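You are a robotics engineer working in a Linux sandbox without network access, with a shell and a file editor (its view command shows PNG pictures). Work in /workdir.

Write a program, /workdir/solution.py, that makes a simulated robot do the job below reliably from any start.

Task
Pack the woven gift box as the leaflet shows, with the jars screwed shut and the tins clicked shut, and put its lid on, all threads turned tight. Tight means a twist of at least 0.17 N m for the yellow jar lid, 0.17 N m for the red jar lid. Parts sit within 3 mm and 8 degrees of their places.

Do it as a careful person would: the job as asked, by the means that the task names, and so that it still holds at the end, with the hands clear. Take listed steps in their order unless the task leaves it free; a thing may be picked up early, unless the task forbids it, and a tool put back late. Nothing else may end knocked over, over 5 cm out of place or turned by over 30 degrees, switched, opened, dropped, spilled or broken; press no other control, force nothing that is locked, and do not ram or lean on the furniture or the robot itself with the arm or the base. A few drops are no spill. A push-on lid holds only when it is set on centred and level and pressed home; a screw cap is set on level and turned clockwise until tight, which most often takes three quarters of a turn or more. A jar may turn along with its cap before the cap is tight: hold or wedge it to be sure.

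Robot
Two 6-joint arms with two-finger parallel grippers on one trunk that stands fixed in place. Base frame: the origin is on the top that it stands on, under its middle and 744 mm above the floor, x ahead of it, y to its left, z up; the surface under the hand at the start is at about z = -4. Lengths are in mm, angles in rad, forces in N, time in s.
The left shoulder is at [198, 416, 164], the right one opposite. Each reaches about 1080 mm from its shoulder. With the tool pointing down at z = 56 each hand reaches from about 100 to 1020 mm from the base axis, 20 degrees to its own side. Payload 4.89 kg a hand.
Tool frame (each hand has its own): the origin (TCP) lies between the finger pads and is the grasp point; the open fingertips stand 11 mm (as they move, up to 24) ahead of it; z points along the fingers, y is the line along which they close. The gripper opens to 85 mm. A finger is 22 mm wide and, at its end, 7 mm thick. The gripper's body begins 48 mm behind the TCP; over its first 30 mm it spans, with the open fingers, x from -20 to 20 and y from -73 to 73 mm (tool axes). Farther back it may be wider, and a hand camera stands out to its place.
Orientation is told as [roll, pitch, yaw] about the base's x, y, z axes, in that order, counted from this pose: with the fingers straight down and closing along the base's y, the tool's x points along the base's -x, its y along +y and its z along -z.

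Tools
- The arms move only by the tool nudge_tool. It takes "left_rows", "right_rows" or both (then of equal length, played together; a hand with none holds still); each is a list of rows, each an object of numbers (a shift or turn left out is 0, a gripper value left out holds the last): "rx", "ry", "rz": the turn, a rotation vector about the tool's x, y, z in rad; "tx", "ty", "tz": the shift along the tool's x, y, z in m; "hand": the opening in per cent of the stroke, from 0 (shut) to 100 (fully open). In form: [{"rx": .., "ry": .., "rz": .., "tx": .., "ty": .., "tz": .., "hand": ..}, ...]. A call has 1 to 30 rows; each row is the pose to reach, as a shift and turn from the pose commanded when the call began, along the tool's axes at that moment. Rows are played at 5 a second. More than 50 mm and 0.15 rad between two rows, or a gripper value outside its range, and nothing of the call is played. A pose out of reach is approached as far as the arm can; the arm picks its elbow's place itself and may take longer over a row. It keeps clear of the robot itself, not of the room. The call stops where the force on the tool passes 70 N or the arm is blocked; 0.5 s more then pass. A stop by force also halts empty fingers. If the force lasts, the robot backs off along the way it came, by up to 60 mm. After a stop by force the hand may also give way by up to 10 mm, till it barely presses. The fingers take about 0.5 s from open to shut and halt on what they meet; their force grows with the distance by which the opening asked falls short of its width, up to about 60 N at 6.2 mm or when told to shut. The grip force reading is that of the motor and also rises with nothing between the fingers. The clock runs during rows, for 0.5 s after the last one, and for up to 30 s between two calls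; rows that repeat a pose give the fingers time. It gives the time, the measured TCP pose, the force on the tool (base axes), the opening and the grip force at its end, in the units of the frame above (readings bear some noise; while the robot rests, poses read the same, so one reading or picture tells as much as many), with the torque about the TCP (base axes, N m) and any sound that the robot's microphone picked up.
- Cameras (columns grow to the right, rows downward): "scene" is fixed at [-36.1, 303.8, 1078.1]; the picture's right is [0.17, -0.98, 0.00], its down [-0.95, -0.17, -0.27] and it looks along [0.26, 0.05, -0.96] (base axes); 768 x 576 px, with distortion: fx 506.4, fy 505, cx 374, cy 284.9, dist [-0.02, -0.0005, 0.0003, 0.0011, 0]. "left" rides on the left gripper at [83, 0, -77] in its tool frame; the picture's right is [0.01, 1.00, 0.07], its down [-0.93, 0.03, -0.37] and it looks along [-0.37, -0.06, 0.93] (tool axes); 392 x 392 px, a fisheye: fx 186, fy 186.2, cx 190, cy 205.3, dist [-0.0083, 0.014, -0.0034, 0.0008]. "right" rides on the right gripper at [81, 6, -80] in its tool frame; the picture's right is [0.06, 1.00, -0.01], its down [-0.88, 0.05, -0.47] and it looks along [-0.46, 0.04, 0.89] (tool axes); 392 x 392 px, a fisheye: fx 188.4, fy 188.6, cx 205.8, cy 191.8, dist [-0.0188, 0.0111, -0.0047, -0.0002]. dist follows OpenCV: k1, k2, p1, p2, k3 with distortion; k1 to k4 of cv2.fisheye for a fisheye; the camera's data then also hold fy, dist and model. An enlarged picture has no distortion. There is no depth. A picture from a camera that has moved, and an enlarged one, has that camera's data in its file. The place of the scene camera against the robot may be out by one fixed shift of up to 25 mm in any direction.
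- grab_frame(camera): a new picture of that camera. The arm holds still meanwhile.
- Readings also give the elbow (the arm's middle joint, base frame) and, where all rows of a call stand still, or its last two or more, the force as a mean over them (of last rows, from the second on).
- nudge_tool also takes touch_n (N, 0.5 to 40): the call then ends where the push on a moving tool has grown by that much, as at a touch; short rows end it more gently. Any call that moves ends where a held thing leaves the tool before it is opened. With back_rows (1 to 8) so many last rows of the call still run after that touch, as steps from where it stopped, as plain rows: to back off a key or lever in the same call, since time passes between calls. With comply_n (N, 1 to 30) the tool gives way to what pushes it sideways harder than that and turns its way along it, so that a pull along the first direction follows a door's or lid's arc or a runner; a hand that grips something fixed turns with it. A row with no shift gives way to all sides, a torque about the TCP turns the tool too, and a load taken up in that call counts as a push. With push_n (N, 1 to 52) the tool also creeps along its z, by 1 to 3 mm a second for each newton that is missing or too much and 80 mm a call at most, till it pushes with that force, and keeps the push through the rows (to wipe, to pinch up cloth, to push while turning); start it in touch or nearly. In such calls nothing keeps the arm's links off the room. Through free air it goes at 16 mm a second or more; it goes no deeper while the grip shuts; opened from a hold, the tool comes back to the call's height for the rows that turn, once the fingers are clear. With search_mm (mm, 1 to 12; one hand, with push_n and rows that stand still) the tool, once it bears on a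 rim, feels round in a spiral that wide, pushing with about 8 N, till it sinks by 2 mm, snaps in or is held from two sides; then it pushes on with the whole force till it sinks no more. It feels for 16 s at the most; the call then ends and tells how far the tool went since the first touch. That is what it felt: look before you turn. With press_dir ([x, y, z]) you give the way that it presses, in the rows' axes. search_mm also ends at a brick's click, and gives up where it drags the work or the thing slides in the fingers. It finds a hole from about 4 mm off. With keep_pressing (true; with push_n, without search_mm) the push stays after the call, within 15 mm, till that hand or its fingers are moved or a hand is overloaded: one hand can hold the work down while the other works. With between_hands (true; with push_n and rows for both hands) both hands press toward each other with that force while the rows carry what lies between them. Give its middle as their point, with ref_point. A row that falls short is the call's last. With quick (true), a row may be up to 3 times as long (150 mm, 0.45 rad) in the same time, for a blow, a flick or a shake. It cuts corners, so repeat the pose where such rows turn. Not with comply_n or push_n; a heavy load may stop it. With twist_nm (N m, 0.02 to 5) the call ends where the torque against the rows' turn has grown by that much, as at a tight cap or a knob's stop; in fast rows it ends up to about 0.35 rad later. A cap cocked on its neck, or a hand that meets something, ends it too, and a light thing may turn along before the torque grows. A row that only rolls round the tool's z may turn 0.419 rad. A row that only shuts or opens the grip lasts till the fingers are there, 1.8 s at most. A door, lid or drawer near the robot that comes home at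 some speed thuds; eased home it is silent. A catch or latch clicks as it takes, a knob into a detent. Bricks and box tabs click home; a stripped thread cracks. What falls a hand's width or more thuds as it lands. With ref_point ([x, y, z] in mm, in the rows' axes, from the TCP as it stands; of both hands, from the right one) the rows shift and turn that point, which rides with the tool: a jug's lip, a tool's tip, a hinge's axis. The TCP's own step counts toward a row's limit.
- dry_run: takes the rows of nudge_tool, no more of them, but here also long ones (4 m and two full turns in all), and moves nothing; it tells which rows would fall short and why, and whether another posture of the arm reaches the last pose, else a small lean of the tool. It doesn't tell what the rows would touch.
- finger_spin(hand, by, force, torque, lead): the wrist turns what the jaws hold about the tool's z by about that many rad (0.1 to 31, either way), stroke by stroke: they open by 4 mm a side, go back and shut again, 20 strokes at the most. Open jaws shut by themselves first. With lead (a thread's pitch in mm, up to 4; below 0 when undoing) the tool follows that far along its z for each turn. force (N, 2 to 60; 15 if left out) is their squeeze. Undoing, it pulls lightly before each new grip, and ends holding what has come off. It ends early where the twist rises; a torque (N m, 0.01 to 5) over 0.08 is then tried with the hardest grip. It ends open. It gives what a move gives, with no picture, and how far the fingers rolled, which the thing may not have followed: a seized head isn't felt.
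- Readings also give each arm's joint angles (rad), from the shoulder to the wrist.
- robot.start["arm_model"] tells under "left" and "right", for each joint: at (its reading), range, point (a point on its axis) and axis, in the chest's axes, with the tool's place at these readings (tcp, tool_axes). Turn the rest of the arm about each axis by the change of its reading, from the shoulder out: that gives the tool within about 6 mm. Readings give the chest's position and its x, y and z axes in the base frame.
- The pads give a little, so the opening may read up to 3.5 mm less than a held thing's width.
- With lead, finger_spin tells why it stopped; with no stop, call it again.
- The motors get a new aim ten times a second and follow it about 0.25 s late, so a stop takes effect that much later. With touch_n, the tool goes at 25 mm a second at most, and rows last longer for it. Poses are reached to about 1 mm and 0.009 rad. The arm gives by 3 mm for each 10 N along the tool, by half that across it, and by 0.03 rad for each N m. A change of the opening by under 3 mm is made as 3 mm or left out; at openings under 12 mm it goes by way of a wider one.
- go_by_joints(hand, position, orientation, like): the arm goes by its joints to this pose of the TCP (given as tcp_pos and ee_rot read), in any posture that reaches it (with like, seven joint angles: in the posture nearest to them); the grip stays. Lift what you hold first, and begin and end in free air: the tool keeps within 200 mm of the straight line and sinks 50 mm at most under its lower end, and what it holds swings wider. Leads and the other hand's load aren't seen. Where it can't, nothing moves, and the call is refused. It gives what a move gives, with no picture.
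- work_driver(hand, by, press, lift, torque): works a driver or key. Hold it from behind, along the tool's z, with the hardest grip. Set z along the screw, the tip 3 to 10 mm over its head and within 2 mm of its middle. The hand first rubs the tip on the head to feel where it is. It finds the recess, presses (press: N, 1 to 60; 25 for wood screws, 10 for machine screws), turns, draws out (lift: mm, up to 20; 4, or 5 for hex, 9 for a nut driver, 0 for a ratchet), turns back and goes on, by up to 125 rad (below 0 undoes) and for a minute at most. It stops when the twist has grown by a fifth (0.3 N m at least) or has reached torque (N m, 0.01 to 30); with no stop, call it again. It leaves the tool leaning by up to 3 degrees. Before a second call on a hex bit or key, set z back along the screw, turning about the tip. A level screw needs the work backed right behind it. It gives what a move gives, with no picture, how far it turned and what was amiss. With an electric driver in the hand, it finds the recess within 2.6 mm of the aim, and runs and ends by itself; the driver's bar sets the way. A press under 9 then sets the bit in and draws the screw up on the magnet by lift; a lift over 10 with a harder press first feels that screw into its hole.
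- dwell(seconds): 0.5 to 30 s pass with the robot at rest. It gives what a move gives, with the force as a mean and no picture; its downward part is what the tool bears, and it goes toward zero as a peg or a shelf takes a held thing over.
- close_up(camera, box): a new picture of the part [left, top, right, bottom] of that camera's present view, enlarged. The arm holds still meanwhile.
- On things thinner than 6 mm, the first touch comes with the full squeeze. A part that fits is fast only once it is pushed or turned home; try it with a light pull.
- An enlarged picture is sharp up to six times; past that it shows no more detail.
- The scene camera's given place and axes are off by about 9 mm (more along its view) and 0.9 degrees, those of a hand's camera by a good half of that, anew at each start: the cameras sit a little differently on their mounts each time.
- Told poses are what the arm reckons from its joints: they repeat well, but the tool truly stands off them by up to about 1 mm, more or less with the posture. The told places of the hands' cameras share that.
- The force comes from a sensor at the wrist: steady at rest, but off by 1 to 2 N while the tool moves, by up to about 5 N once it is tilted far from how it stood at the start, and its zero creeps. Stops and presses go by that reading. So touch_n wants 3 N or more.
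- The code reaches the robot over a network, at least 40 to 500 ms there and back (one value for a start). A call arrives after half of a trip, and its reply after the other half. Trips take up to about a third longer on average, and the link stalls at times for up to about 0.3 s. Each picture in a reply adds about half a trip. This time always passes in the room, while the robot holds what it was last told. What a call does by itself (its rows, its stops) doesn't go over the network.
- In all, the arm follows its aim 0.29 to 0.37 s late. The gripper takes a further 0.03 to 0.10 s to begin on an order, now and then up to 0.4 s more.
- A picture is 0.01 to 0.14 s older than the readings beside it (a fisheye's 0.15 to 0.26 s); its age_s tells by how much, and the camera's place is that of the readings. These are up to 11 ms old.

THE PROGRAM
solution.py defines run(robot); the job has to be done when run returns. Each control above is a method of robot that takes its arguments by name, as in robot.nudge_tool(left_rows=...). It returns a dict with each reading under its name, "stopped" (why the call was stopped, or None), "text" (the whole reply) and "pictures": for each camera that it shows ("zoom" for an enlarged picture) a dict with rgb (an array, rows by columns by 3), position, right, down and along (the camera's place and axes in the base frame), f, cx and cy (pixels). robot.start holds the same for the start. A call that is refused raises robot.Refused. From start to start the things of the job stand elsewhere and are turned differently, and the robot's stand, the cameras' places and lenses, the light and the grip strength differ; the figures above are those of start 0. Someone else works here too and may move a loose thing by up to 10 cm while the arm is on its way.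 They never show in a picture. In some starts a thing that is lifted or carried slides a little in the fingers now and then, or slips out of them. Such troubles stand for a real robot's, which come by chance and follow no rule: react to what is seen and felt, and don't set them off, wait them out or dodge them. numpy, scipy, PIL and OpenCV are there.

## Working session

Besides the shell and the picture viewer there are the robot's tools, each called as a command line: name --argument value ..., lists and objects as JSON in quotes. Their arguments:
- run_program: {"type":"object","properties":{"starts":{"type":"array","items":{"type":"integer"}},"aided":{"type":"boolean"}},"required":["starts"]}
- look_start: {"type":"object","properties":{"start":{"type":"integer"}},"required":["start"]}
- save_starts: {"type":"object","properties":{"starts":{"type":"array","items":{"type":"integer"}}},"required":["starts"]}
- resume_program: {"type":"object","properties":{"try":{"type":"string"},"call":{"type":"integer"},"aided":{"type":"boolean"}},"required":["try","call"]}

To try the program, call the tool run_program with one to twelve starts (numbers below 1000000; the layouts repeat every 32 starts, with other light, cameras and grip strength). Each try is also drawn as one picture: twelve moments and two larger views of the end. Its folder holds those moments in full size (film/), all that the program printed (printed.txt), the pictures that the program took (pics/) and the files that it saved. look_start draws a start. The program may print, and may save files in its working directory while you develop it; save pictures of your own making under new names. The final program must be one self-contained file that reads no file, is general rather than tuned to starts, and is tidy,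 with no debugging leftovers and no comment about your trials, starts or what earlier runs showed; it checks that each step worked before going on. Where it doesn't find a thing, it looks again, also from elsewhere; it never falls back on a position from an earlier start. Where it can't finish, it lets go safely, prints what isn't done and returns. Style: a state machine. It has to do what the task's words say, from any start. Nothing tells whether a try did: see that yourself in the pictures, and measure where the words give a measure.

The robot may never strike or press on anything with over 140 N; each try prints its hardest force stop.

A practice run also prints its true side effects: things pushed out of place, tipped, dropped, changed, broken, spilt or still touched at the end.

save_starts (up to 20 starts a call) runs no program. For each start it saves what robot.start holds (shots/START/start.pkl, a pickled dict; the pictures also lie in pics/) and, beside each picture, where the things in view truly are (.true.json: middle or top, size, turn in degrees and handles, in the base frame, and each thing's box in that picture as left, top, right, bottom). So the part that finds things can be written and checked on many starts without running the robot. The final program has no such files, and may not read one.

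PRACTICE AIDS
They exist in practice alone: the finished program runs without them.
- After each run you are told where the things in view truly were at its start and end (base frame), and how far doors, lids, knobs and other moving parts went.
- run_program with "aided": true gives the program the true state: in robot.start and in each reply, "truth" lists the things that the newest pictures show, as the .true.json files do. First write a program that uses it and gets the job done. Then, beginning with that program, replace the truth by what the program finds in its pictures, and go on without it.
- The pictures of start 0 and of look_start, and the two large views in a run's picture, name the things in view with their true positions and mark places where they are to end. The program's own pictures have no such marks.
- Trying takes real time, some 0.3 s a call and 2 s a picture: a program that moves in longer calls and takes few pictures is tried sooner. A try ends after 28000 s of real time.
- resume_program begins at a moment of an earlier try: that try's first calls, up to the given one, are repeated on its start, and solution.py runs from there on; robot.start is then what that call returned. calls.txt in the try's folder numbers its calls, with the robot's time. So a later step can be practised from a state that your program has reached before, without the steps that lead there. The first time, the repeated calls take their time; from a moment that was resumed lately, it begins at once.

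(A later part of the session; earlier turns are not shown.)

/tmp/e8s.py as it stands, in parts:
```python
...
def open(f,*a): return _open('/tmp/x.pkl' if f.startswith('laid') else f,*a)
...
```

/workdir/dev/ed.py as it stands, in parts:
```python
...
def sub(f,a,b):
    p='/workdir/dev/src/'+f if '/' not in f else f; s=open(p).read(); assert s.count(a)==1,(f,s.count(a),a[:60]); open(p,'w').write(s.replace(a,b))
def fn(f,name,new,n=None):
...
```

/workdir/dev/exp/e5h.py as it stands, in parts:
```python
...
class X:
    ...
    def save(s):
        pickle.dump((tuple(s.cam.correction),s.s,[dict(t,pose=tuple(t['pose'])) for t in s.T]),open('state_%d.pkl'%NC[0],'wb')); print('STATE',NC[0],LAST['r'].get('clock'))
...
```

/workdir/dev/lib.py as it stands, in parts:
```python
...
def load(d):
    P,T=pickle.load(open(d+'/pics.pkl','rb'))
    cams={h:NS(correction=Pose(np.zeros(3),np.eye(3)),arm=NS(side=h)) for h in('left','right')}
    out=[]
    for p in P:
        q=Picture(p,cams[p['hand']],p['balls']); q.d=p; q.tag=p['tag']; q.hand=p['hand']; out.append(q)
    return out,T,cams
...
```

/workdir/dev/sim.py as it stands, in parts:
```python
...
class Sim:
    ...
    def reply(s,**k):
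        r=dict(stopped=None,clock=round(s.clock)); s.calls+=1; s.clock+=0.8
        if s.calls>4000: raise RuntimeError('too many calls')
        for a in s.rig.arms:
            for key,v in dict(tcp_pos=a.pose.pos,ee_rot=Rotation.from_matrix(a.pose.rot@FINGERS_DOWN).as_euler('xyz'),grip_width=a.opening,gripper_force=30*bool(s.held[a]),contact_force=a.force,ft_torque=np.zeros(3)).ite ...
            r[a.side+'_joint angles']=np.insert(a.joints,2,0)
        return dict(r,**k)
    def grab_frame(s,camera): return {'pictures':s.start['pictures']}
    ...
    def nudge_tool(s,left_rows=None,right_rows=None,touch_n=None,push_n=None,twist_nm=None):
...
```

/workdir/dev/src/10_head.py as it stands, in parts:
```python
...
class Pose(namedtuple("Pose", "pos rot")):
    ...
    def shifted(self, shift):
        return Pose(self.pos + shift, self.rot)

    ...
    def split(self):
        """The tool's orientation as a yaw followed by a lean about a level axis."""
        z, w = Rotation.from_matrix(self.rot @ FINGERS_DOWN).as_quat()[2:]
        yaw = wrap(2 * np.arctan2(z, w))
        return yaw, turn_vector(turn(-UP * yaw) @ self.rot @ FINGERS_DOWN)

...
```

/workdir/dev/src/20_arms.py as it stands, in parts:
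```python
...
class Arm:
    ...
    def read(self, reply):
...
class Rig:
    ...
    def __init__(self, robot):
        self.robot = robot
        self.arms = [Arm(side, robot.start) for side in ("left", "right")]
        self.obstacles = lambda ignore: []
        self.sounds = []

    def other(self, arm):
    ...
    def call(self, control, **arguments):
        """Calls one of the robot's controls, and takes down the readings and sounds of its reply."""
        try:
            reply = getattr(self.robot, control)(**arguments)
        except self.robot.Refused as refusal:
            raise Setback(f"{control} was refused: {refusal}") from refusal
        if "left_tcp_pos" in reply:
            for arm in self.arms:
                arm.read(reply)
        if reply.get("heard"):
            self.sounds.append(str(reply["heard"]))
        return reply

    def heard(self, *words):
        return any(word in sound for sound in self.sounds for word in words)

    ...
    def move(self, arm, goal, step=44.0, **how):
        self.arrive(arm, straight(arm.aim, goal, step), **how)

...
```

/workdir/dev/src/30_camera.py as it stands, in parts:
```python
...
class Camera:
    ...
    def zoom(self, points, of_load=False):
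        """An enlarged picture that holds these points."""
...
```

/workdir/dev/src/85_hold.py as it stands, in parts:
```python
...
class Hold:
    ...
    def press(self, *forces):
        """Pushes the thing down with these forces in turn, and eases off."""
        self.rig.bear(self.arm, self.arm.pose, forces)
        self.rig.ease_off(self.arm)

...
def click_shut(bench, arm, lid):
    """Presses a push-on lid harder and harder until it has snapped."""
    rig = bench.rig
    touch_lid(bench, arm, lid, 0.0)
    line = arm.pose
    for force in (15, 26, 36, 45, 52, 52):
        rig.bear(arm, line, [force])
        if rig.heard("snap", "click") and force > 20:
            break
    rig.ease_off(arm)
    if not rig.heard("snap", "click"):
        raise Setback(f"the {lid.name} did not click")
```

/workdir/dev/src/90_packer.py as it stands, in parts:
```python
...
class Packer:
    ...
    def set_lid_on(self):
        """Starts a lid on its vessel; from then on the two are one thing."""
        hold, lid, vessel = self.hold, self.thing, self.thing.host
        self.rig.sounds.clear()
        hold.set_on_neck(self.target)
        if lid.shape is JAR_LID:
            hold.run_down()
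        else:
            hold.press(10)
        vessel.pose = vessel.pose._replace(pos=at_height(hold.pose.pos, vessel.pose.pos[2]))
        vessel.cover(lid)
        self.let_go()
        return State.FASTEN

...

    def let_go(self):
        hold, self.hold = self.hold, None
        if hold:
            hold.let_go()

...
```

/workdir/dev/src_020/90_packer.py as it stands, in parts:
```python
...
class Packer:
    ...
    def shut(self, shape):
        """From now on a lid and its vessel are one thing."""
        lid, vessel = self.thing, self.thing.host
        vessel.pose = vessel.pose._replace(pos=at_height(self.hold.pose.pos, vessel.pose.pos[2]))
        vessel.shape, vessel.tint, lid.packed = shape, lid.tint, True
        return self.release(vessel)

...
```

```bash
cd /workdir && grep -n " snap " runs/0[23]*/log.txt | grep -v "push_n=\(15\|26\|36\|45\|52\)" | cut -c6-190 | head -40; for f in $(grep -l "# [0-9]*   snap " runs/03[1-4]_*/log.txt runs/027_*/log.txt); do echo == $f; grep -B2 -A7 "# [0-9]*   snap " $f | cut -c1-150 | head -24; done
```

```text
020_start8/log.txt:221:    # 477 touch_n=4.0 row 22 (right hand): touch snap [275.0 138.6  85.6] yaw 0.09 lean [3 4] F [0 0 0] T 0.0 w 38.7
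026_start48/log.txt:235:    # 523 push_n=10  snap [380.9 191.2  80.5] yaw -0.18 lean [ 0 -1] F [0 0 9] T 0.02 w 38.8
026_start48/log.txt:267:    # 581 push_n=10  snap [362.2  85.3  80.3] yaw -0.18 lean [1 0] F [0 0 9] T 0.01 w 38.8
026_start50/log.txt:238:    # 512 push_n=10  snap [307.9  99.6  85.9] yaw -3.00 lean [0 0] F [0 0 9] T 0.02 w 42.8
026_start51/log.txt:306:    # 627   snap [236.7 -97.9  90.7] yaw 3.04 lean [-2  6] F [1 1 0] T 0.0 w 46.4
026_start56/log.txt:244:    # 540 touch_n=4.0 row 26 (left hand): touch snap [355.4 144.7  89.8] yaw -2.90 lean [1 0] F [1 0 0] T 0.02 w 41.6
026_start56/log.txt:270:    # 593 push_n=10  snap [351.0  31.2  89.3] yaw 3.12 lean [1 0] F [2 0 9] T 0.02 w 41.6
027_start27/log.txt:249:    # 555 push_n=10  snap [237.8  68.2  98.5] yaw 1.69 lean [ 2 -2] F [1 0 9] T 0.0 w 44.8
027_start27/log.txt:294:    # 653 push_n=10  snap [116.8  53.9  98.4] yaw 1.16 lean [ 1 -2] F [ 0 -1 10] T -0.01 w 45.2
027_start63/log.txt:289:    # 663   snap [291.1 -25.0  87.0] yaw -3.10 lean [ 0 -2] F [-1 -1  1] T 0.02 w 45.2
027_start90/log.txt:231:    # 508   snap [394.0 167.7  84.2] yaw 3.04 lean [-2  3] F [0 0 1] T 0.01 w 45.6
027_start90/log.txt:258:    # 560 push_n=10  snap [384.5  55.6  82.6] yaw -0.10 lean [0 0] F [-1  0 10] T 0.03 w 40.8
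031_start202/log.txt:230:    # 494   snap [353.2  64.6  90.3] yaw -1.04 lean [-7  3] F [1 0 0] T 0.01 w 46.7
031_start204/log.txt:210:    # 503 push_n=10  snap [337.4 289.3  87.3] yaw 0.03 lean [1 2] F [ 0 -1 10] T 0.02 w 43.6
031_start204/log.txt:240:    # 561 push_n=10  snap [339.7 171.1  87.3] yaw -2.85 lean [ 4 -2] F [ 1 -1  9] T 0.02 w 43.2
031_start215/log.txt:208:    # 417   snap [334.6  58.2  88.0] yaw -2.98 lean [1 4] F [-1  0  1] T 0.01 w 46.1
031_start215/log.txt:228:    # 454 push_n=10  snap [352.7 -53.4  87.4] yaw -2.98 lean [2 3] F [0 0 9] T 0.01 w 41.1
034_start204/log.txt:144:    # 327 touch_n=4.0 row 22 (left hand): touch snap [335.3 288.6  88.0] yaw -2.31 lean [1 1] F [0 0 0] T -0.01 w 43.6
034_start204/log.txt:166:    # 366 touch_n=4.0 row 25 (left hand): touch snap [340.0 169.3  88.0] yaw -2.58 lean [ 2 -3] F [ 0  0 -1] T -0.01 w 43.2
== runs/031_start202/log.txt
SET_LID_ON green lid right # 489 t 1072.0
    # 491 touch_n=4.0 row 24 (right hand): touch  [353.0  64.7  91.2] yaw -1.04 lean [2 0] F [0 0 0] T 0.0 w 41.9
    # 494   snap [353.2  64.6  90.3] yaw -1.04 lean [-7  3] F [1 0 0] T 0.01 w 46.7
FASTEN green lid right # 495 t 1087.4
   m68 green tin [352.7  65.1   2.7] d [-0.5  0.7  1.2] sup 0.97 0.94  
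    # 501 touch_n=4 row 12 (right hand): touch  [352.8  65.0 102.3] yaw 0.27 lean [0 2] F [1 0 0] T 0.0 w 30.7
    # 502 push_n=15   [353.2  65.7 101.5] yaw 0.26 lean [-2  3] F [ 0  0 15] T 0.0 w 30.7
    # 503 push_n=26   [353.2  65.1 101.4] yaw 0.27 lean [1 5] F [ 0  1 26] T 0.01 w 30.1
    # 505  row 4 (right hand): the held thing left the tool  [353.3  65.4 115.5] yaw 0.27 lean [0 4] F [ 0 -1 -1] T -0.01 w 31.4
CHECK green lid right # 506 t 1110.5
== runs/031_start215/log.txt
SET_LID_ON green lid left # 412 t 833.5
    # 414 touch_n=4.0 row 24 (left hand): touch  [334.3  57.9  89.0] yaw -2.98 lean [1 4] F [0 0 1] T 0.0 w 41.1
    # 417   snap [334.6  58.2  88.0] yaw -2.98 lean [1 4] F [-1  0  1] T 0.01 w 46.1
FASTEN green lid left # 418 t 847.8
   m61 green tin [334.8  58.7   1.5] d [0.4 0.4 0.5] sup 0.98 0.96  
    # 424 touch_n=4 row 12 (left hand): touch  [335.6  58.4 100.3] yaw -0.26 lean [1 0] F [-1  1  2] T 0.01 w 29.2
    # 425 push_n=15   [335.1  58.4  99.4] yaw -0.26 lean [ 4 -3] F [ 0  0 15] T 0.01 w 29.6
    # 426 push_n=26   [335.9  58.3  99.3] yaw -0.26 lean [-3  1] F [-1  0 26] T 0.0 w 27.5
    # 428  row 3 (left hand): the held thing left the tool  [335.3  58.7 112.0] yaw -0.26 lean [-3  1] F [-1  1  0] T -0.01 w 29.2
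CHECK green lid left # 429 t 871.8
== runs/027_start63/log.txt
SET_LID_ON blue lid right # 658 t 1387.9
    # 660 touch_n=4.0 row 24 (right hand): touch  [291.6 -25.2  87.1] yaw -3.10 lean [ 0 -2] F [-1  0  2] T 0.01 w 40.4
    # 663   snap [291.1 -25.0  87.0] yaw -3.10 lean [ 0 -2] F [-1 -1  1] T 0.02 w 45.2
FASTEN blue lid right # 664 t 1402.6
   m82 blue tin [291.7 -25.1   2.1] d [-0.0 -0.1  1.6] sup 0.99 0.98 err [-1.3 -0.1  1.8]  
    # 670 touch_n=4 row 12 (right hand): touch  [291.8 -24.6  97.9] yaw 2.62 lean [-2  1] F [-2 -1  2] T 0.0 w 28.4
    # 671 push_n=15   [291.9 -24.5  97.4] yaw 2.62 lean [0 0] F [-2 -1 15] T 0.02 w 28.4
    # 672 push_n=26   [292.0 -24.9  97.0] yaw 2.62 lean [-3  2] F [-1 -1 25] T 0.01 w 28.8
CHECK blue lid right # 674 t 1421.8
   m83 box [261.5  29.1  -3.1] d [-0.0 -0.3 -0.1] sup 0.99 0.98 err [-0.5  0.1  0.9]  
== runs/027_start90/log.txt
SET_LID_ON green lid right # 503 t 1003.5
    # 505 touch_n=4.0 row 24 (right hand): touch  [394.2 167.7  84.5] yaw 3.03 lean [ 1 -2] F [0 0 2] T 0.02 w 40.8
    # 508   snap [394.0 167.7  84.2] yaw 3.04 lean [-2  3] F [0 0 1] T 0.01 w 45.6
FASTEN green lid right # 509 t 1017.6
   m63 green tin [394.2 168.2  -3.3] d [0.3 0.3 1.1] sup 0.96 0.94 err [0.2 1.2 0.1]  
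    # 515 touch_n=4 row 12 (right hand): touch  [393.9 168.3  94.6] yaw 0.52 lean [0 0] F [0 0 2] T 0.02 w 29.7
    # 516 push_n=15   [394.1 168.4  94.1] yaw 0.52 lean [-2  0] F [-1  0 15] T 0.02 w 30.0
    # 517 push_n=26   [394.4 168.4  94.1] yaw 0.52 lean [0 2] F [-1  0 26] T 0.03 w 28.4
    # 519  row 4 (right hand): the held thing left the tool  [394.3 168.4 107.2] yaw 0.52 lean [0 2] F [0 0 0] T 0.0 w 29.2
CHECK green lid right # 520 t 1040.4
```

```bash
cd /workdir; grep " snap " runs/031_start202/log.txt runs/027_start63/log.txt runs/026_start51/log.txt | cut -c6-70; cat > solution.py <<'E'
def run(robot):
    def go(tag,rows,**k):
        r=robot.nudge_tool(right_rows=rows,**k); T=robot.grab_frame(camera="right")
        print(tag,r["stopped"],r.get("heard"),T.get("heard"),r["right_tcp_pos"][2],r["right_contact_force"][2],r["right_grip_width"],[(t["centre"][2],t.get("tilt"),t.get("foot_top_z")) for t in T["truth"] if "blue" in t["name"]])
    go("ease",[{"tz":-0.002},{"tz":-0.004},{"tz":-0.004},{"tz":-0.004}])
    go("wait",[{}]*5)
    go("open",[{"hand":53.8}]*3)
    go("shut",[{"hand":40}]*3)
    go("lift",[{"tz":-0.002*i} for i in range(1,4)])
    go("down",[{"tz":0.002*i} for i in range(1,4)])
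    go("p20",[{}]*5,push_n=20)
    go("p30",[{}]*5,push_n=30)
E
```

```text
031_start202/log.txt:    # 494   snap [353.2  64.6  90.3] yaw -1.
031_start202/log.txt:    # 543 push_n=26  snap [254.4   6.2 100.0
027_start63/log.txt:    # 615 push_n=26  snap [285.6  86.2  96.0]
027_start63/log.txt:    # 663   snap [291.1 -25.0  87.0] yaw -3.1
026_start51/log.txt:    # 597 push_n=15  snap [247.0  15.2 100.3]
026_start51/log.txt:    # 627   snap [236.7 -97.9  90.7] yaw 3.04
```

resume_program --try "037_start335" --call 498 --aided true

```text
start 335: the program ran to its end; ended at 962 s after 16 calls; force stops 0; side effects: gift galangal lid is still touched; picture: runs/040_start335/film.png
truly, at the start (base frame, mm): woven gift box middle [308.0, 78.0, 22.0], turned -87.0 degrees; woven lid middle [371.0, -157.0, 38.0], turned -87.0 degrees; long divider middle [480.0, 78.0, 23.0], turned 98.0 degrees; short divider middle [414.0, 69.0, 23.0], turned 98.0 degrees; short divider middle [447.0, 73.0, 23.0], turned 98.0 degrees; yellow turmeric jar middle [132.0, -34.0, 32.0], turned 81.0 degrees; red ginger jar middle [143.0, 181.0, 32.0], turned -160.0 degrees; green fingerroot tin middle [59.0, -155.0, 32.0], turned -139.0 degrees; blue galangal tin middle [103.0, 226.0, 32.0], turned -72.0 degrees; white tea carton middle [326.0, 390.0, 34.0], turned -132.0 degrees; purple tea carton middle [395.0, 344.0, 34.0], turned -171.0 degrees; yellow jar lid middle [358.0, 276.0, 4.0], turned 73.0 degrees; red jar lid middle [494.0, 423.0, 4.0], turned -41.0 degrees; green tin lid middle [384.0, 441.0, 4.0], turned -83.0 degrees; blue tin lid middle [246.0, 278.0, 4.0], turned 53.0 degrees; leaflet middle [621.0, 110.0, 135.0], turned -88.0 degrees
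truly, at the end (base frame, mm): woven gift box middle [308.0, 76.0, 21.0], turned -87.0 degrees; woven lid middle [371.0, -157.0, 38.0], turned -87.0 degrees; long divider middle [308.0, 76.0, 22.0], turned 93.0 degrees; short divider middle [307.0, 104.0, 22.0], turned -178.0 degrees; short divider middle [310.0, 48.0, 22.0], turned -177.0 degrees; yellow turmeric jar middle [276.0, 131.0, 37.0], turned 112.0 degrees; red ginger jar middle [283.0, 19.0, 37.0], turned 124.0 degrees; green fingerroot tin middle [334.0, 133.0, 37.0], turned -167.0 degrees; blue galangal tin middle [339.0, 22.0, 37.0], turned -39.0 degrees; white tea carton middle [326.0, 390.0, 34.0], turned -132.0 degrees; purple tea carton middle [395.0, 344.0, 34.0], turned -171.0 degrees; yellow jar lid middle [276.0, 131.0, 68.0], turned -73.0 degrees; red jar lid middle [283.0, 19.0, 68.0], turned 56.0 degrees; green tin lid middle [334.0, 133.0, 68.0], turned -140.0 degrees; blue tin lid middle [338.0, 22.0, 69.0], turned 44.0 degrees; slotted holder middle [447.0, 73.0, 6.0], turned -82.0 degrees
ease None None None 89.9 1.5 40.8 [(37.0, 0, [2.0, 73.0]), (70.0, 0, [62.0, 77.0])]
wait None None None 89.9 1.5 40.8 [(37.0, 0, [2.0, 73.0]), (70.0, 0, [62.0, 77.0])]
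open None snap None 89.9 0.7 45.6 [(37.0, 0, [2.0, 73.0]), (70.0, 0, [62.0, 77.0])]
shut None None None 90.0 1.0 40.8 [(37.0, 0, [2.0, 73.0]), (70.0, 0, [62.0, 77.0])]
lift None None None 95.9 0.1 40.8 [(43.0, 0, [8.0, 78.0]), (75.0, 0, [68.0, 83.0])]
down None None None 89.9 2.2 40.8 [(37.0, 0, [2.0, 73.0]), (70.0, 0, [62.0, 77.0])]
p20 None None None 89.5 20.5 40.8 [(37.0, 0, [1.0, 72.0]), (69.0, 0, [62.0, 77.0])]
p30 None None None 89.4 29.6 40.8 [(37.0, 0, [1.0, 72.0]), (69.0, 0, [62.0, 76.0])]
```

```bash
cd /workdir; cat > solution.py <<'E'
def run(robot):
    def go(tag,rows,look=False,**k):
        r=robot.nudge_tool(right_rows=rows,**k)
        if look or r.get("heard"):
            T=robot.grab_frame(camera="right")
            print(tag,r.get("heard"),T.get("heard"),r["right_tcp_pos"][2],r["right_contact_force"][2],r["right_grip_width"],[(t["centre"],t.get("tilt")) for t in T["truth"] if "blue" in t["name"]])
    for i in range(7):
        go("ease",[{"tz":-0.002},{"tz":-0.004},{"tz":-0.006},{"tz":-0.006}])
        go("open",[{"hand":53.8}]*3,True)
        go("down",[{"tz":0.0015}]*2)
        go("shut",[{"hand":40}]*3)
        go("p10",[{}]*5,push_n=10)
    go("p20",[{}]*5,True,push_n=20)
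    go("p30",[{}]*5,True,push_n=30)
E
```

```text
(no output)
```

resume_program --try "037_start335" --call 498 --aided true

```text
start 335: the program ran to its end; ended at 1005 s after 46 calls; force stops 0; side effects: gift galangal lid is still touched; picture: runs/041_start335/film.png
truly, at the start (base frame, mm): woven gift box middle [308.0, 78.0, 22.0], turned -87.0 degrees; woven lid middle [371.0, -157.0, 38.0], turned -87.0 degrees; long divider middle [480.0, 78.0, 23.0], turned 98.0 degrees; short divider middle [414.0, 69.0, 23.0], turned 98.0 degrees; short divider middle [447.0, 73.0, 23.0], turned 98.0 degrees; yellow turmeric jar middle [132.0, -34.0, 32.0], turned 81.0 degrees; red ginger jar middle [143.0, 181.0, 32.0], turned -160.0 degrees; green fingerroot tin middle [59.0, -155.0, 32.0], turned -139.0 degrees; blue galangal tin middle [103.0, 226.0, 32.0], turned -72.0 degrees; white tea carton middle [326.0, 390.0, 34.0], turned -132.0 degrees; purple tea carton middle [395.0, 344.0, 34.0], turned -171.0 degrees; yellow jar lid middle [358.0, 276.0, 4.0], turned 73.0 degrees; red jar lid middle [494.0, 423.0, 4.0], turned -41.0 degrees; green tin lid middle [384.0, 441.0, 4.0], turned -83.0 degrees; blue tin lid middle [246.0, 278.0, 4.0], turned 53.0 degrees; leaflet middle [621.0, 110.0, 135.0], turned -88.0 degrees
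truly, at the end (base frame, mm): woven gift box middle [308.0, 76.0, 21.0], turned -87.0 degrees; woven lid middle [371.0, -157.0, 38.0], turned -87.0 degrees; long divider middle [309.0, 76.0, 22.0], turned 93.0 degrees; short divider middle [307.0, 104.0, 22.0], turned -178.0 degrees; short divider middle [310.0, 48.0, 22.0], turned -177.0 degrees; yellow turmeric jar middle [277.0, 131.0, 37.0], turned 112.0 degrees; red ginger jar middle [284.0, 19.0, 37.0], turned 124.0 degrees; green fingerroot tin middle [334.0, 133.0, 37.0], turned -167.0 degrees; blue galangal tin middle [338.0, 22.0, 37.0], turned -39.0 degrees; white tea carton middle [326.0, 390.0, 34.0], turned -132.0 degrees; purple tea carton middle [395.0, 344.0, 34.0], turned -171.0 degrees; yellow jar lid middle [277.0, 131.0, 68.0], turned -73.0 degrees; red jar lid middle [284.0, 19.0, 68.0], turned 56.0 degrees; green tin lid middle [334.0, 133.0, 68.0], turned -140.0 degrees; blue tin lid middle [338.0, 22.0, 68.0], turned 46.0 degrees; slotted holder middle [447.0, 73.0, 6.0], turned -82.0 degrees
open None None 91.7 0.2 45.2 [([337.0, 21.0, 37.0], 0), ([337.0, 21.0, 70.0], 0)]
open None None 92.7 0.4 46.4 [([337.0, 21.0, 37.0], 0), ([337.0, 21.0, 70.0], 0)]
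open None None 93.8 0.7 46.4 [([337.0, 21.0, 37.0], 0), ([337.0, 21.0, 70.0], 0)]
open None None 94.8 0.0 46.4 [([337.0, 20.0, 37.0], 0), ([337.0, 21.0, 70.0], 0)]
open None None 94.8 1.0 46.4 [([337.0, 21.0, 37.0], 0), ([337.0, 21.0, 70.0], 0)]
open None None 95.7 0.2 46.4 [([337.0, 21.0, 37.0], 0), ([337.0, 21.0, 70.0], 0)]
open None None 95.7 0.4 46.4 [([337.0, 21.0, 37.0], 0), ([337.0, 21.0, 70.0], 0)]
p20 snap None 93.1 19.6 40.8 [([337.0, 21.0, 37.0], 0), ([337.0, 21.0, 68.0], 0)]
p30 None None 93.0 31.0 40.8 [([338.0, 22.0, 37.0], 0), ([338.0, 22.0, 68.0], 0)]
```

```bash
cd /workdir && python3 - <<'E'
exec(open('dev/ed.py').read())
sub('85_hold.py','''    def let_go(self):
''','''    def level_off(self):
        """Levels a push-on lid with a light push, and lifts it free, lest the opening jaws jolt it half shut."""
        self.press(10)
        if not self.rig.clicked:
            self.rig.move(self.arm, self.arm.aim.shifted(1.8 * UP))

    def let_go(self):
''')
sub('85_hold.py','''        if rig.heard("snap", "click") and force > 20:''','''        if rig.clicked and force > 20:''')
sub('85_hold.py','''    if not rig.heard("snap", "click"):''','''    if not rig.clicked:''')
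sub('90_packer.py','            hold.press(10)\n','            hold.level_off()\n')
sub('90_packer.py','        self.rig.sounds.clear()\n','        self.rig.clicked = False\n')
f='20_arms.py'
sub(f,'        self.sounds = []\n','        self.clicked = False      # whether a snap has been heard since this was last reset\n')
sub(f,'''        if reply.get("heard"):
            self.sounds.append(str(reply["heard"]))
''','''        self.clicked |= any(word in str(reply.get("heard")) for word in ("snap", "click"))
''')
fn(f,'heard','')
E
grep -n "heard\|sounds" dev/src/*.py
cat > dev/seq.py <<'E'
import json,glob,sys,numpy as np,PIL.Image
d='/workdir/runs/%s/'%sys.argv[1]; lo,hi=int(sys.argv[2]),int(sys.argv[3])
z=sorted(glob.glob(d+'pics/*zoom.json'),key=lambda f:int(f.split('/')[-1].split('_')[0])); c=[l for l in map(str.split,open(d+'calls.txt')) if l[3]=='close_up']
for f,l in zip(z,c):
    if not lo<=int(l[0])<=hi: continue
    j=json.load(open(f)); p=np.array(j['position']); w,h=PIL.Image.open(f[:-5]+'.png').size
    a=np.array(j['along'])+np.array(j['right'])*(w/2-j['cx'])/j['f']+np.array(j['down'])*(h/2-j['cy'])/j['f']
    print('#'+l[0],'p'+f.split('/')[-1].split('_')[0],*(p+a*((70-p[2])/a[2])).round(0)[:2].astype(int),end=' | ')
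print()
E
python3 dev/seq.py 037_start347 660 844; python3 dev/seq.py 037_start321 560 641
```

```text
dev/src/20_arms.py:236:        self.clicked = False      # whether a snap has been heard since this was last reset
dev/src/20_arms.py:242:        """Calls one of the robot's controls, and takes down the readings and sounds of its reply."""
dev/src/20_arms.py:250:        self.clicked |= any(word in str(reply.get("heard")) for word in ("snap", "click"))
#681 p739 255 -186 | #683 p741 254 -186 | #697 p755 205 89 | #699 p757 216 88 | #707 p765 208 87 | #708 p766 180 118 | #710 p769 206 102 | #711 p770 179 128 | #714 p773 186 123 | #716 p775 187 122 | #729 p788 208 86 | #730 p789 180 120 | #732 p791 206 101 | #733 p792 179 129 | #736 p795 156 120 | #738 p797 155 121 | #753 p812 142 90 | #754 p813 161 127 | #756 p815 142 76 | #757 p816 163 116 | #760 p820 186 125 | #762 p822 186 123 | #775 p835 209 88 | #776 p836 181 120 | #778 p838 208 102 | #779 p839 179 128 | #782 p842 157 120 | #784 p844 163 122 | #797 p857 141 89 | #798 p858 161 127 | #800 p860 142 75 | #801 p861 162 116 | #803 p863 141 93 | #804 p864 225 134 | #805 p865 90 117 | #806 p866 233 66 | #807 p867 100 55 | #808 p868 170 60 | #809 p869 160 126 | #811 p871 143 77 | #812 p872 226 130 | #813 p873 92 112 | #814 p874 234 62 | #815 p875 99 50 | #816 p876 170 54 | #817 p877 162 118 | #820 p880 402 -166 | #822 p882 409 -161 | #829 p890 177 81 | #831 p892 134 92 | #840 p901 155 59 | #842 p903 203 63 | 
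#561 p618 299 127 | #562 p619 268 163 | #563 p620 265 55 | #564 p621 311 163 | #565 p622 315 55 | #566 p623 317 105 | #567 p624 265 106 | #569 p626 288 127 | #570 p627 269 163 | #571 p628 263 55 | #572 p629 314 162 | #573 p630 315 55 | #574 p631 317 105 | #575 p632 263 107 | #579 p636 404 -224 | #581 p638 407 -222 | #587 p644 292 80 | #589 p647 303 93 | #595 p653 292 80 | #597 p655 303 93 | #604 p662 291 79 | #606 p664 302 92 | #618 p677 363 337 | #620 p679 360 343 | #626 p685 291 81 | #628 p687 303 92 | #637 p696 317 69 | #639 p698 317 107 | 
```

```bash
cd /workdir && python3 dev/seq.py 037_start347 640 680; awk '$1>=652 && $1<=796 {printf "%s:%s%.1f ", $1, substr($4,1,1), $2-t} {t=$2}' runs/037_start347/calls.txt; python3 - <<'E'
from PIL import Image
ids=(739,741,766,770,775,789,813,836,858,861)
o=Image.new('RGB',(1400,560)); [o.paste(Image.open('runs/037_start347/pics/%d_zoom.png'%k).resize((280,280)),(280*(i%5),280*(i//5))) for i,k in enumerate(ids)]; o.save('/tmp/a.png')
E
```

```text
#643 p700 256 -177 | #645 p702 257 -179 | 
652:n1.4 653:n1.6 654:n1.4 655:n1.6 656:n1.6 657:n1.5 658:n1.4 659:n1.4 660:n1.6 661:n1.6 662:n1.6 663:n1.5 664:n1.6 665:n1.8 666:n1.4 667:n1.6 668:n1.6 669:n1.6 670:n1.6 671:n1.6 672:n1.5 673:n1.6 674:n1.6 675:n1.6 676:n2.2 677:n1.7 678:n5.3 679:n6.8 680:n2.2 681:c0.1 682:n2.4 683:c0.2 684:n1.7 685:n2.2 686:n1.6 687:n1.4 688:n1.4 689:n1.6 690:n1.4 691:n1.3 692:n1.4 693:n1.4 694:n2.6 695:n3.1 696:n3.6 697:c0.1 698:n2.8 699:c0.2 700:n2.8 701:n1.2 702:n6.8 703:n2.1 704:n1.5 705:n2.3 706:n2.4 707:c0.2 708:c0.2 709:n2.4 710:c0.1 711:c0.3 712:n2.2 713:n2.3 714:c0.2 715:n2.4 716:c0.2 717:n1.8 718:n2.2 719:n1.6 720:n1.6 721:n1.4 722:n1.5 723:n1.2 724:n1.2 725:n1.5 726:n1.6 727:n2.1 728:n2.5 729:c0.2 730:c0.2 731:n2.5 732:c0.1 733:c0.3 734:n2.2 735:n6.8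 736:c0.2 737:n2.4 738:c0.2 739:n1.8 740:n2.2 741:n1.6 742:n1.6 743:n1.3 744:n1.4 745:n1.4 746:n1.6 747:n1.2 748:n1.2 749:n1.4 750:n1.6 751:n2.2 752:n2.5 753:c0.2 754:c0.2 755:n2.4 756:c0.1 757:c0.3 758:n2.2 759:n6.9 760:c0.1 761:n2.4 762:c0.2 763:n1.8 764:n2.2 765:n1.6 766:n1.4 767:n1.4 768:n1.6 769:n1.1 770:n1.2 771:n1.5 772:n1.5 773:n2.2 774:n2.5 775:c0.2 776:c0.2 777:n2.4 778:c0.1 779:c0.3 780:n2.0 781:n6.9 782:c0.2 783:n2.4 784:c0.1 785:n1.8 786:n2.2 787:n1.6 788:n1.6 789:n1.4 790:n1.4 791:n1.1 792:n1.2 793:n1.4 794:n1.6 795:n2.2 796:n2.5 
```

View /tmp/a.png

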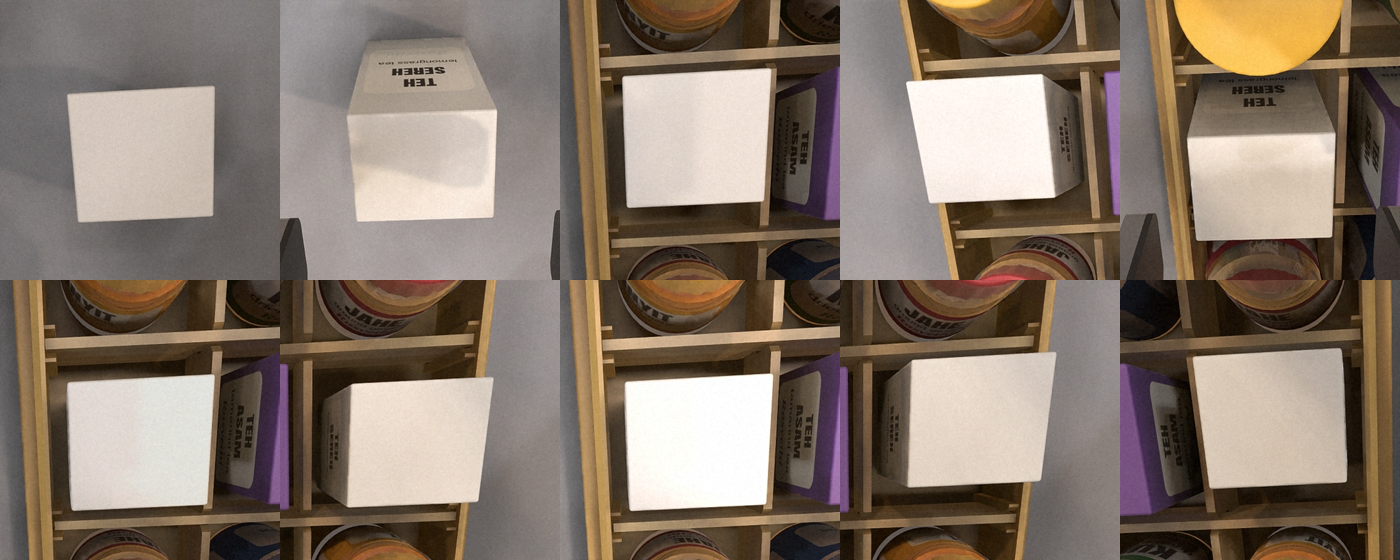

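```bash
cd /workdir; python3 dev/seq.py 037_start347 605 646; awk '$1>=612 && $1<=652 {printf "%s:%s%.1f ", $1, substr($4,1,1), $2-t} {t=$2}' runs/037_start347/calls.txt; cat > solution.py <<'E'
def run(robot):
    s=robot.start; side="right" if s["right_tcp_pos"][2]<120 else "left"
    def size():
        T=robot.grab_frame(camera=side); return [t["size"] for t in T["truth"] if "white" in t["name"]]
    print(side,s[side+"_tcp_pos"],s[side+"_grip_width"],s[side+"_gripper_force"],s[side+"_contact_force"],s.get("heard"),size())
    def grip(o): return robot.nudge_tool(**{side+"_rows":[{"hand":o/.85}]*3})
    w=43.0; q=1.1; F=s[side+"_gripper_force"]
    while q<4.5:
        q+=0.3 if F<0.7 else 0.07
        a=grip(w+3); r=grip(w-q); F=r[side+"_gripper_force"]
        print("ask %.2f from"%(w-q),a[side+"_grip_width"],"got",r[side+"_grip_width"],"F",F,r[side+"_contact_force"],r.get("heard") or "",size())
        if F>2.7: break
E
```

```text
#607 p663 218 36 | #608 p664 120 50 | #610 p666 194 82 | #611 p667 113 57 | #614 p670 323 176 | #616 p672 326 177 | #625 p681 203 83 | #627 p683 197 99 | #635 p692 206 86 | #636 p693 182 49 | #638 p695 205 105 | #639 p696 181 63 | #643 p700 256 -177 | #645 p702 257 -179 | 
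612:n2.2 613:n3.1 614:c0.1 615:n2.5 616:c0.1 617:n1.8 618:n2.2 619:n1.6 620:n1.6 621:n1.4 622:n1.4 623:n2.6 624:n3.9 625:c0.1 626:n2.6 627:c0.2 628:n2.7 629:n1.1 630:n6.8 631:n1.8 632:n1.4 633:n2.2 634:n2.5 635:c0.1 636:c0.3 637:n2.4 638:c0.1 639:c0.3 640:n2.2 641:n5.2 642:n3.0 643:c0.2 644:n2.8 645:c0.2 646:n1.7 647:n2.2 648:n2.0 649:n1.6 650:n1.4 651:n1.4 652:n1.4 
```

resume_program --try "037_start347" --call 650 --aided true

```text
start 347: the program ran to its end; ended at 1376 s after 37 calls; force stops 0; side effects: gift lemongrass broken; the hand isn't clear of gift lemongrass; picture: runs/042_start347/film.png
truly, at the start (base frame, mm): woven gift box middle [176.0, 92.0, 26.0], turned -173.0 degrees; woven lid middle [425.0, -169.0, 45.0], turned -94.0 degrees; long divider middle [477.0, 129.0, 27.0], turned 82.0 degrees; short divider middle [405.0, 140.0, 27.0], turned 82.0 degrees; short divider middle [441.0, 135.0, 27.0], turned 82.0 degrees; yellow turmeric jar middle [346.0, 389.0, 38.0], turned 154.0 degrees; red ginger jar middle [119.0, -115.0, 38.0], turned -148.0 degrees; green fingerroot tin middle [447.0, 508.0, 38.0], turned 0.0 degrees; blue galangal tin middle [214.0, 309.0, 38.0], turned 85.0 degrees; white tea carton middle [251.0, -179.0, 40.0], turned 36.0 degrees; purple tea carton middle [321.0, 173.0, 40.0], turned -100.0 degrees; yellow jar lid middle [355.0, 308.0, 8.0], turned -96.0 degrees; red jar lid middle [299.0, 516.0, 8.0], turned 74.0 degrees; green tin lid middle [158.0, 493.0, 8.0], turned 26.0 degrees; blue tin lid middle [111.0, 272.0, 8.0], turned 141.0 degrees; pan carrier middle [353.0, 770.0, 5.0], turned -87.0 degrees
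truly, at the end (base frame, mm): woven gift box middle [175.0, 90.0, 26.0], turned -173.0 degrees; woven lid middle [425.0, -169.0, 45.0], turned -94.0 degrees; long divider middle [175.0, 91.0, 27.0], turned -173.0 degrees; short divider middle [145.0, 87.0, 27.0], turned -83.0 degrees; short divider middle [206.0, 95.0, 27.0], turned 97.0 degrees; yellow turmeric jar middle [233.0, 128.0, 44.0], turned 139.0 degrees; red ginger jar middle [110.0, 114.0, 44.0], turned 170.0 degrees; green fingerroot tin middle [241.0, 67.0, 44.0], turned 22.0 degrees; blue galangal tin middle [117.0, 54.0, 44.0], turned -42.0 degrees; white tea carton middle [250.0, -179.0, 40.0], turned 36.0 degrees; purple tea carton middle [179.0, 59.0, 45.0], turned -173.0 degrees; yellow jar lid middle [233.0, 128.0, 78.0], turned 179.0 degrees; red jar lid middle [110.0, 114.0, 78.0], turned 143.0 degrees; green tin lid middle [241.0, 67.0, 78.0], turned -41.0 degrees; blue tin lid middle [117.0, 54.0, 78.0], turned -167.0 degrees; cone burr middle [333.0, -311.0, 19.0], turned -46.0 degrees
left [250.1, -179.2, 91.4] 45.5 0.1 [-0.2, -0.3, 1.8] None [[43.0, 43.0, 81.0]]
ask 41.60 from 45.5 got 41.2 F 0.0 [0.0, -0.2, 1.3] crack [[43.0, 43.0, 81.0]]
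ask 41.30 from 46.5 got 41.2 F 0.1 [0.3, 0.1, 1.5]  [[43.0, 43.0, 81.0]]
ask 41.00 from 46.5 got 41.2 F 0.1 [0.0, -0.1, 1.7]  [[43.0, 43.0, 81.0]]
ask 40.70 from 46.5 got 40.5 F 0.2 [0.4, 0.0, 1.4]  [[43.0, 43.0, 81.0]]
ask 40.40 from 46.5 got 40.5 F 0.1 [-0.2, 0.0, 1.3]  [[43.0, 43.0, 81.0]]
ask 40.10 from 46.5 got 40.5 F 0.1 [0.0, -0.1, 1.6]  [[43.0, 43.0, 81.0]]
ask 39.80 from 46.5 got 39.6 F 0.1 [0.4, -0.1, 1.5]  [[43.0, 43.0, 81.0]]
ask 39.50 from 46.5 got 39.6 F 0.0 [0.4, -0.2, 1.2]  [[43.0, 43.0, 81.0]]
ask 39.20 from 46.5 got 39.6 F 0.1 [0.1, 0.0, 1.6]  [[43.0, 43.0, 81.0]]
ask 38.90 from 46.5 got 39.6 F 0.0 [0.4, 0.0, 1.4]  [[43.0, 43.0, 81.0]]
ask 38.60 from 46.5 got 38.4 F 0.0 [0.3, -0.2, 1.4]  [[43.0, 43.0, 81.0]]
ask 38.30 from 46.5 got 38.4 F 0.0 [0.2, 0.1, 1.5]  [[43.0, 43.0, 81.0]]
```

```bash
cd /workdir; cat > solution.py <<'E'
def run(robot):
    s=robot.start; side="left"
    print(s[side+"_tcp_pos"],s[side+"_grip_width"],s[side+"_gripper_force"])
    def grip(o): return robot.nudge_tool(**{side+"_rows":[{"hand":o/.85}]*3})
    out=[]
    for i in range(20):
        ask=43.2-0.1*i
        a=grip(ask+4.2); r=grip(ask); F=r[side+"_gripper_force"]
        out.append("%.1f<%.1f: %.1f F%.1f %s"%(ask,a[side+"_grip_width"],r[side+"_grip_width"],F,r.get("heard") or ""))
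        if r.get("heard"): break
    print(" | ".join(out))
E
```

```text
(no output)
```

resume_program --try "037_start347" --call 648 --aided true

```text
start 347: the program ran to its end; ended at 1392 s after 40 calls; force stops 0; side effects: gift lemongrass is still touched; picture: runs/043_start347/film.png
truly, at the start (base frame, mm): woven gift box middle [176.0, 92.0, 26.0], turned -173.0 degrees; woven lid middle [425.0, -169.0, 45.0], turned -94.0 degrees; long divider middle [477.0, 129.0, 27.0], turned 82.0 degrees; short divider middle [405.0, 140.0, 27.0], turned 82.0 degrees; short divider middle [441.0, 135.0, 27.0], turned 82.0 degrees; yellow turmeric jar middle [346.0, 389.0, 38.0], turned 154.0 degrees; red ginger jar middle [119.0, -115.0, 38.0], turned -148.0 degrees; green fingerroot tin middle [447.0, 508.0, 38.0], turned 0.0 degrees; blue galangal tin middle [214.0, 309.0, 38.0], turned 85.0 degrees; white tea carton middle [251.0, -179.0, 40.0], turned 36.0 degrees; purple tea carton middle [321.0, 173.0, 40.0], turned -100.0 degrees; yellow jar lid middle [355.0, 308.0, 8.0], turned -96.0 degrees; red jar lid middle [299.0, 516.0, 8.0], turned 74.0 degrees; green tin lid middle [158.0, 493.0, 8.0], turned 26.0 degrees; blue tin lid middle [111.0, 272.0, 8.0], turned 141.0 degrees; pan carrier middle [353.0, 770.0, 5.0], turned -87.0 degrees
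truly, at the end (base frame, mm): woven gift box middle [175.0, 90.0, 26.0], turned -173.0 degrees; woven lid middle [425.0, -169.0, 45.0], turned -94.0 degrees; long divider middle [175.0, 91.0, 27.0], turned -173.0 degrees; short divider middle [145.0, 87.0, 27.0], turned -83.0 degrees; short divider middle [206.0, 95.0, 27.0], turned 97.0 degrees; yellow turmeric jar middle [233.0, 128.0, 44.0], turned 139.0 degrees; red ginger jar middle [110.0, 114.0, 44.0], turned 170.0 degrees; green fingerroot tin middle [241.0, 67.0, 44.0], turned 22.0 degrees; blue galangal tin middle [117.0, 54.0, 44.0], turned -42.0 degrees; white tea carton middle [251.0, -178.0, 40.0], turned 36.0 degrees; purple tea carton middle [179.0, 59.0, 45.0], turned -173.0 degrees; yellow jar lid middle [233.0, 128.0, 78.0], turned 179.0 degrees; red jar lid middle [110.0, 114.0, 78.0], turned 143.0 degrees; green tin lid middle [241.0, 67.0, 78.0], turned -41.0 degrees; blue tin lid middle [117.0, 54.0, 78.0], turned -167.0 degrees; cone burr middle [333.0, -311.0, 19.0], turned -46.0 degrees
[250.2, -179.2, 91.4] 46.5 0.1
43.2<46.5: 43.2 F0.0  | 43.1<47.1: 43.2 F0.1  | 43.0<47.1: 43.2 F0.1  | 42.9<47.1: 43.2 F0.2  | 42.8<47.1: 43.2 F0.1  | 42.7<47.1: 42.8 F1.8  | 42.6<46.7: 43.2 F1.5  | 42.5<46.7: 43.2 F0.5  | 42.4<47.1: 42.8 F2.2  | 42.3<46.5: 42.8 F1.1  | 42.2<46.7: 42.8 F2.1  | 42.1<46.5: 42.8 F1.4  | 42.0<46.7: 42.8 F3.3  | 41.9<46.5: 42.8 F1.8  | 41.8<45.5: 42.8 F2.4  | 41.7<46.5: 42.3 F3.7  | 41.6<46.5: 42.3 F3.8  | 41.5<46.5: 42.3 F3.9  | 41.4<45.3: 42.3 F4.8  | 41.3<45.3: 42.3 F4.2
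```

```bash
cd /workdir; cat > solution.py <<'E'
def run(robot):
    s=robot.start; side="left"
    print("\n".join(l for l in s["text"].split("\n") if not any(k in l for k in ("chest","elbow","joint","right_"))))
    def grip(o): return robot.nudge_tool(**{side+"_rows":[{"hand":o/.85}]*3})
    out=[]
    for i in range(12):
        ask=43.0-0.4*i
        a=grip(ask+4.2); r=grip(ask); F=r[side+"_gripper_force"]
        out.append("%.1f<%.1f%s: %.1f F%.1f %s"%(ask,a[side+"_grip_width"],a.get("heard") or "",r[side+"_grip_width"],F,r.get("heard") or ""))
        if F>3: break
    print(" | ".join(out))
E
ls runs/029_* runs/030_* -d; head -c 1800 runs/029_start50/log.txt | tail -c 300; grep -n -i "ask\|LAD\|sq " runs/029_start50/log.txt | head -5 | cut -c1-300
```

```text
runs/029_start50
runs/029_start51
runs/029_start52
runs/030_start50
runs/030_start51
runs/030_start52
0.9/4.1 -0.5/2.8 -0.5/1.4 1.5:-0.9/4.6 -2.4/5.4 -1.7/1.1 1.8:-1.7/0.2 -1.7/0.5 -1.7/0.1 2.2:-2.2/3.2 -2.2/2.1 -2.2/1.6 2.6:-2.4/3.8 -2.2/2.7 -2.2/2.0 3.2:-2.4/4.2 -2.2/3.3 -2.4/5.8 4.0:-2.9/6.1 -2.9/6.9 -3.4/5.5
TRUE {'name': 'purple tea carton', 'centre': [377.0, 307.0, 30.0], 'size': [41.0, 41.0, 20:LADDER purple carton right 0.6:-0.1/1.0 -0.1/0.1 -0.1/0.2 0.9:-0.5/2.9 -0.5/2.0 -0.5/1.7 1.2:-0.9/4.1 -0.5/2.8 -0.5/1.4 1.5:-0.9/4.6 -2.4/5.4 -1.7/1.1 1.8:-1.7/0.2 -1.7/0.5 -1.7/0.1 2.2:-2.2/3.2 -2.2/2.1 -2.2/1.6 2.6:-2.4/3.8 -2.2/2.7 -2.2/2.0 3.2:-2.4/4.2 -2.2/3.3 -2.4/5.8 4.0:-2.9/6.1 -2.9/6.9 
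25:LADDER white carton right 0.6:-0.5/1.7 -0.1/0.6 -0.1/1.3 0.9:-0.5/3.2 -0.5/2.1 -0.5/1.6 1.2:-0.9/4.4 -0.5/2.6 -0.5/1.8 1.5:-0.9/3.5 -0.5/3.1 -0.9/5.0 1.8:-1.3/5.5 -1.3/3.3 -0.9/2.3 2.2:-1.3/4.9 -3.4/5.9 -2.4/0.3 2.6:-2.4/0.5 -2.4/0.3 -2.4/0.1 3.2:-2.9/2.9 -2.9/2.0 -2.4/1.6 4.0:-4.9/6.9crack -3.7/
```

resume_program --try "037_start347" --call 649

```text
start 347: the program ran to its end; ended at 1346 s after 8 calls; force stops 0; side effects: gift lemongrass is still touched; picture: runs/044_start347/film.png
truly, at the start (base frame, mm): woven gift box middle [176.0, 92.0, 26.0], turned -173.0 degrees; woven lid middle [425.0, -169.0, 45.0], turned -94.0 degrees; long divider middle [477.0, 129.0, 27.0], turned 82.0 degrees; short divider middle [405.0, 140.0, 27.0], turned 82.0 degrees; short divider middle [441.0, 135.0, 27.0], turned 82.0 degrees; yellow turmeric jar middle [346.0, 389.0, 38.0], turned 154.0 degrees; red ginger jar middle [119.0, -115.0, 38.0], turned -148.0 degrees; green fingerroot tin middle [447.0, 508.0, 38.0], turned 0.0 degrees; blue galangal tin middle [214.0, 309.0, 38.0], turned 85.0 degrees; white tea carton middle [251.0, -179.0, 40.0], turned 36.0 degrees; purple tea carton middle [321.0, 173.0, 40.0], turned -100.0 degrees; yellow jar lid middle [355.0, 308.0, 8.0], turned -96.0 degrees; red jar lid middle [299.0, 516.0, 8.0], turned 74.0 degrees; green tin lid middle [158.0, 493.0, 8.0], turned 26.0 degrees; blue tin lid middle [111.0, 272.0, 8.0], turned 141.0 degrees; pan carrier middle [353.0, 770.0, 5.0], turned -87.0 degrees
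truly, at the end (base frame, mm): woven gift box middle [175.0, 90.0, 26.0], turned -173.0 degrees; woven lid middle [425.0, -169.0, 45.0], turned -94.0 degrees; long divider middle [175.0, 91.0, 27.0], turned -173.0 degrees; short divider middle [145.0, 87.0, 27.0], turned -83.0 degrees; short divider middle [206.0, 95.0, 27.0], turned 97.0 degrees; yellow turmeric jar middle [233.0, 128.0, 44.0], turned 139.0 degrees; red ginger jar middle [110.0, 114.0, 44.0], turned 170.0 degrees; green fingerroot tin middle [241.0, 67.0, 44.0], turned 22.0 degrees; blue galangal tin middle [117.0, 54.0, 44.0], turned -42.0 degrees; white tea carton middle [250.0, -179.0, 40.0], turned 36.0 degrees; purple tea carton middle [179.0, 59.0, 45.0], turned -173.0 degrees; yellow jar lid middle [233.0, 128.0, 78.0], turned 179.0 degrees; red jar lid middle [110.0, 114.0, 78.0], turned 143.0 degrees; green tin lid middle [241.0, 67.0, 78.0], turned -41.0 degrees; blue tin lid middle [117.0, 54.0, 78.0], turned -167.0 degrees; cone burr middle [333.0, -311.0, 19.0], turned -46.0 degrees
clock: 1334.0
left_tcp_pos: [250.1, -179.2, 91.5]
left_ee_rot: [-0.002, -0.004, -2.513]
left_contact_force: [-0.2, -0.3, 2.1]
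left_mean force: [-0.37, -0.38, 2.04]
left_ft_torque: [0.05, -0.03, 0.03]
left_grip_width: 42.8
left_gripper_force: 0.9
43.0<47.6: 43.2 F0.4  | 42.6<46.7: 43.2 F0.7  | 42.2<46.0: 42.8 F2.1  | 41.8<46.5: 42.8 F3.5
```

```bash
cd /workdir; cat > dev/exp/probe.py <<'E'
def run(robot):
    side="left"
    def grip(o,rows=None,**k): return robot.nudge_tool(left_rows=rows or [{"hand":o/.85}]*3,**k)
    def show(r): return "%.1f F%.1f t%.1f %s"%(r["left_grip_width"],r["left_gripper_force"],r["clock"]-robot.start["clock"],r.get("heard") or "")
    print("TEST",[show(r) for r in test(grip)])
    out=[]
    for i in range(7):
        ask=42.0-0.8*i
        grip(ask+4.2); r=grip(ask); out.append("%.1f: %s"%(ask,show(r)))
        if r["left_gripper_force"]>1.3: break
    print(" | ".join(out))
E
cp dev/exp/probe.py solution.py; cat >> solution.py <<'E'
def test(grip):
    return [grip(43.0)]
E
```

```text
(no output)
```

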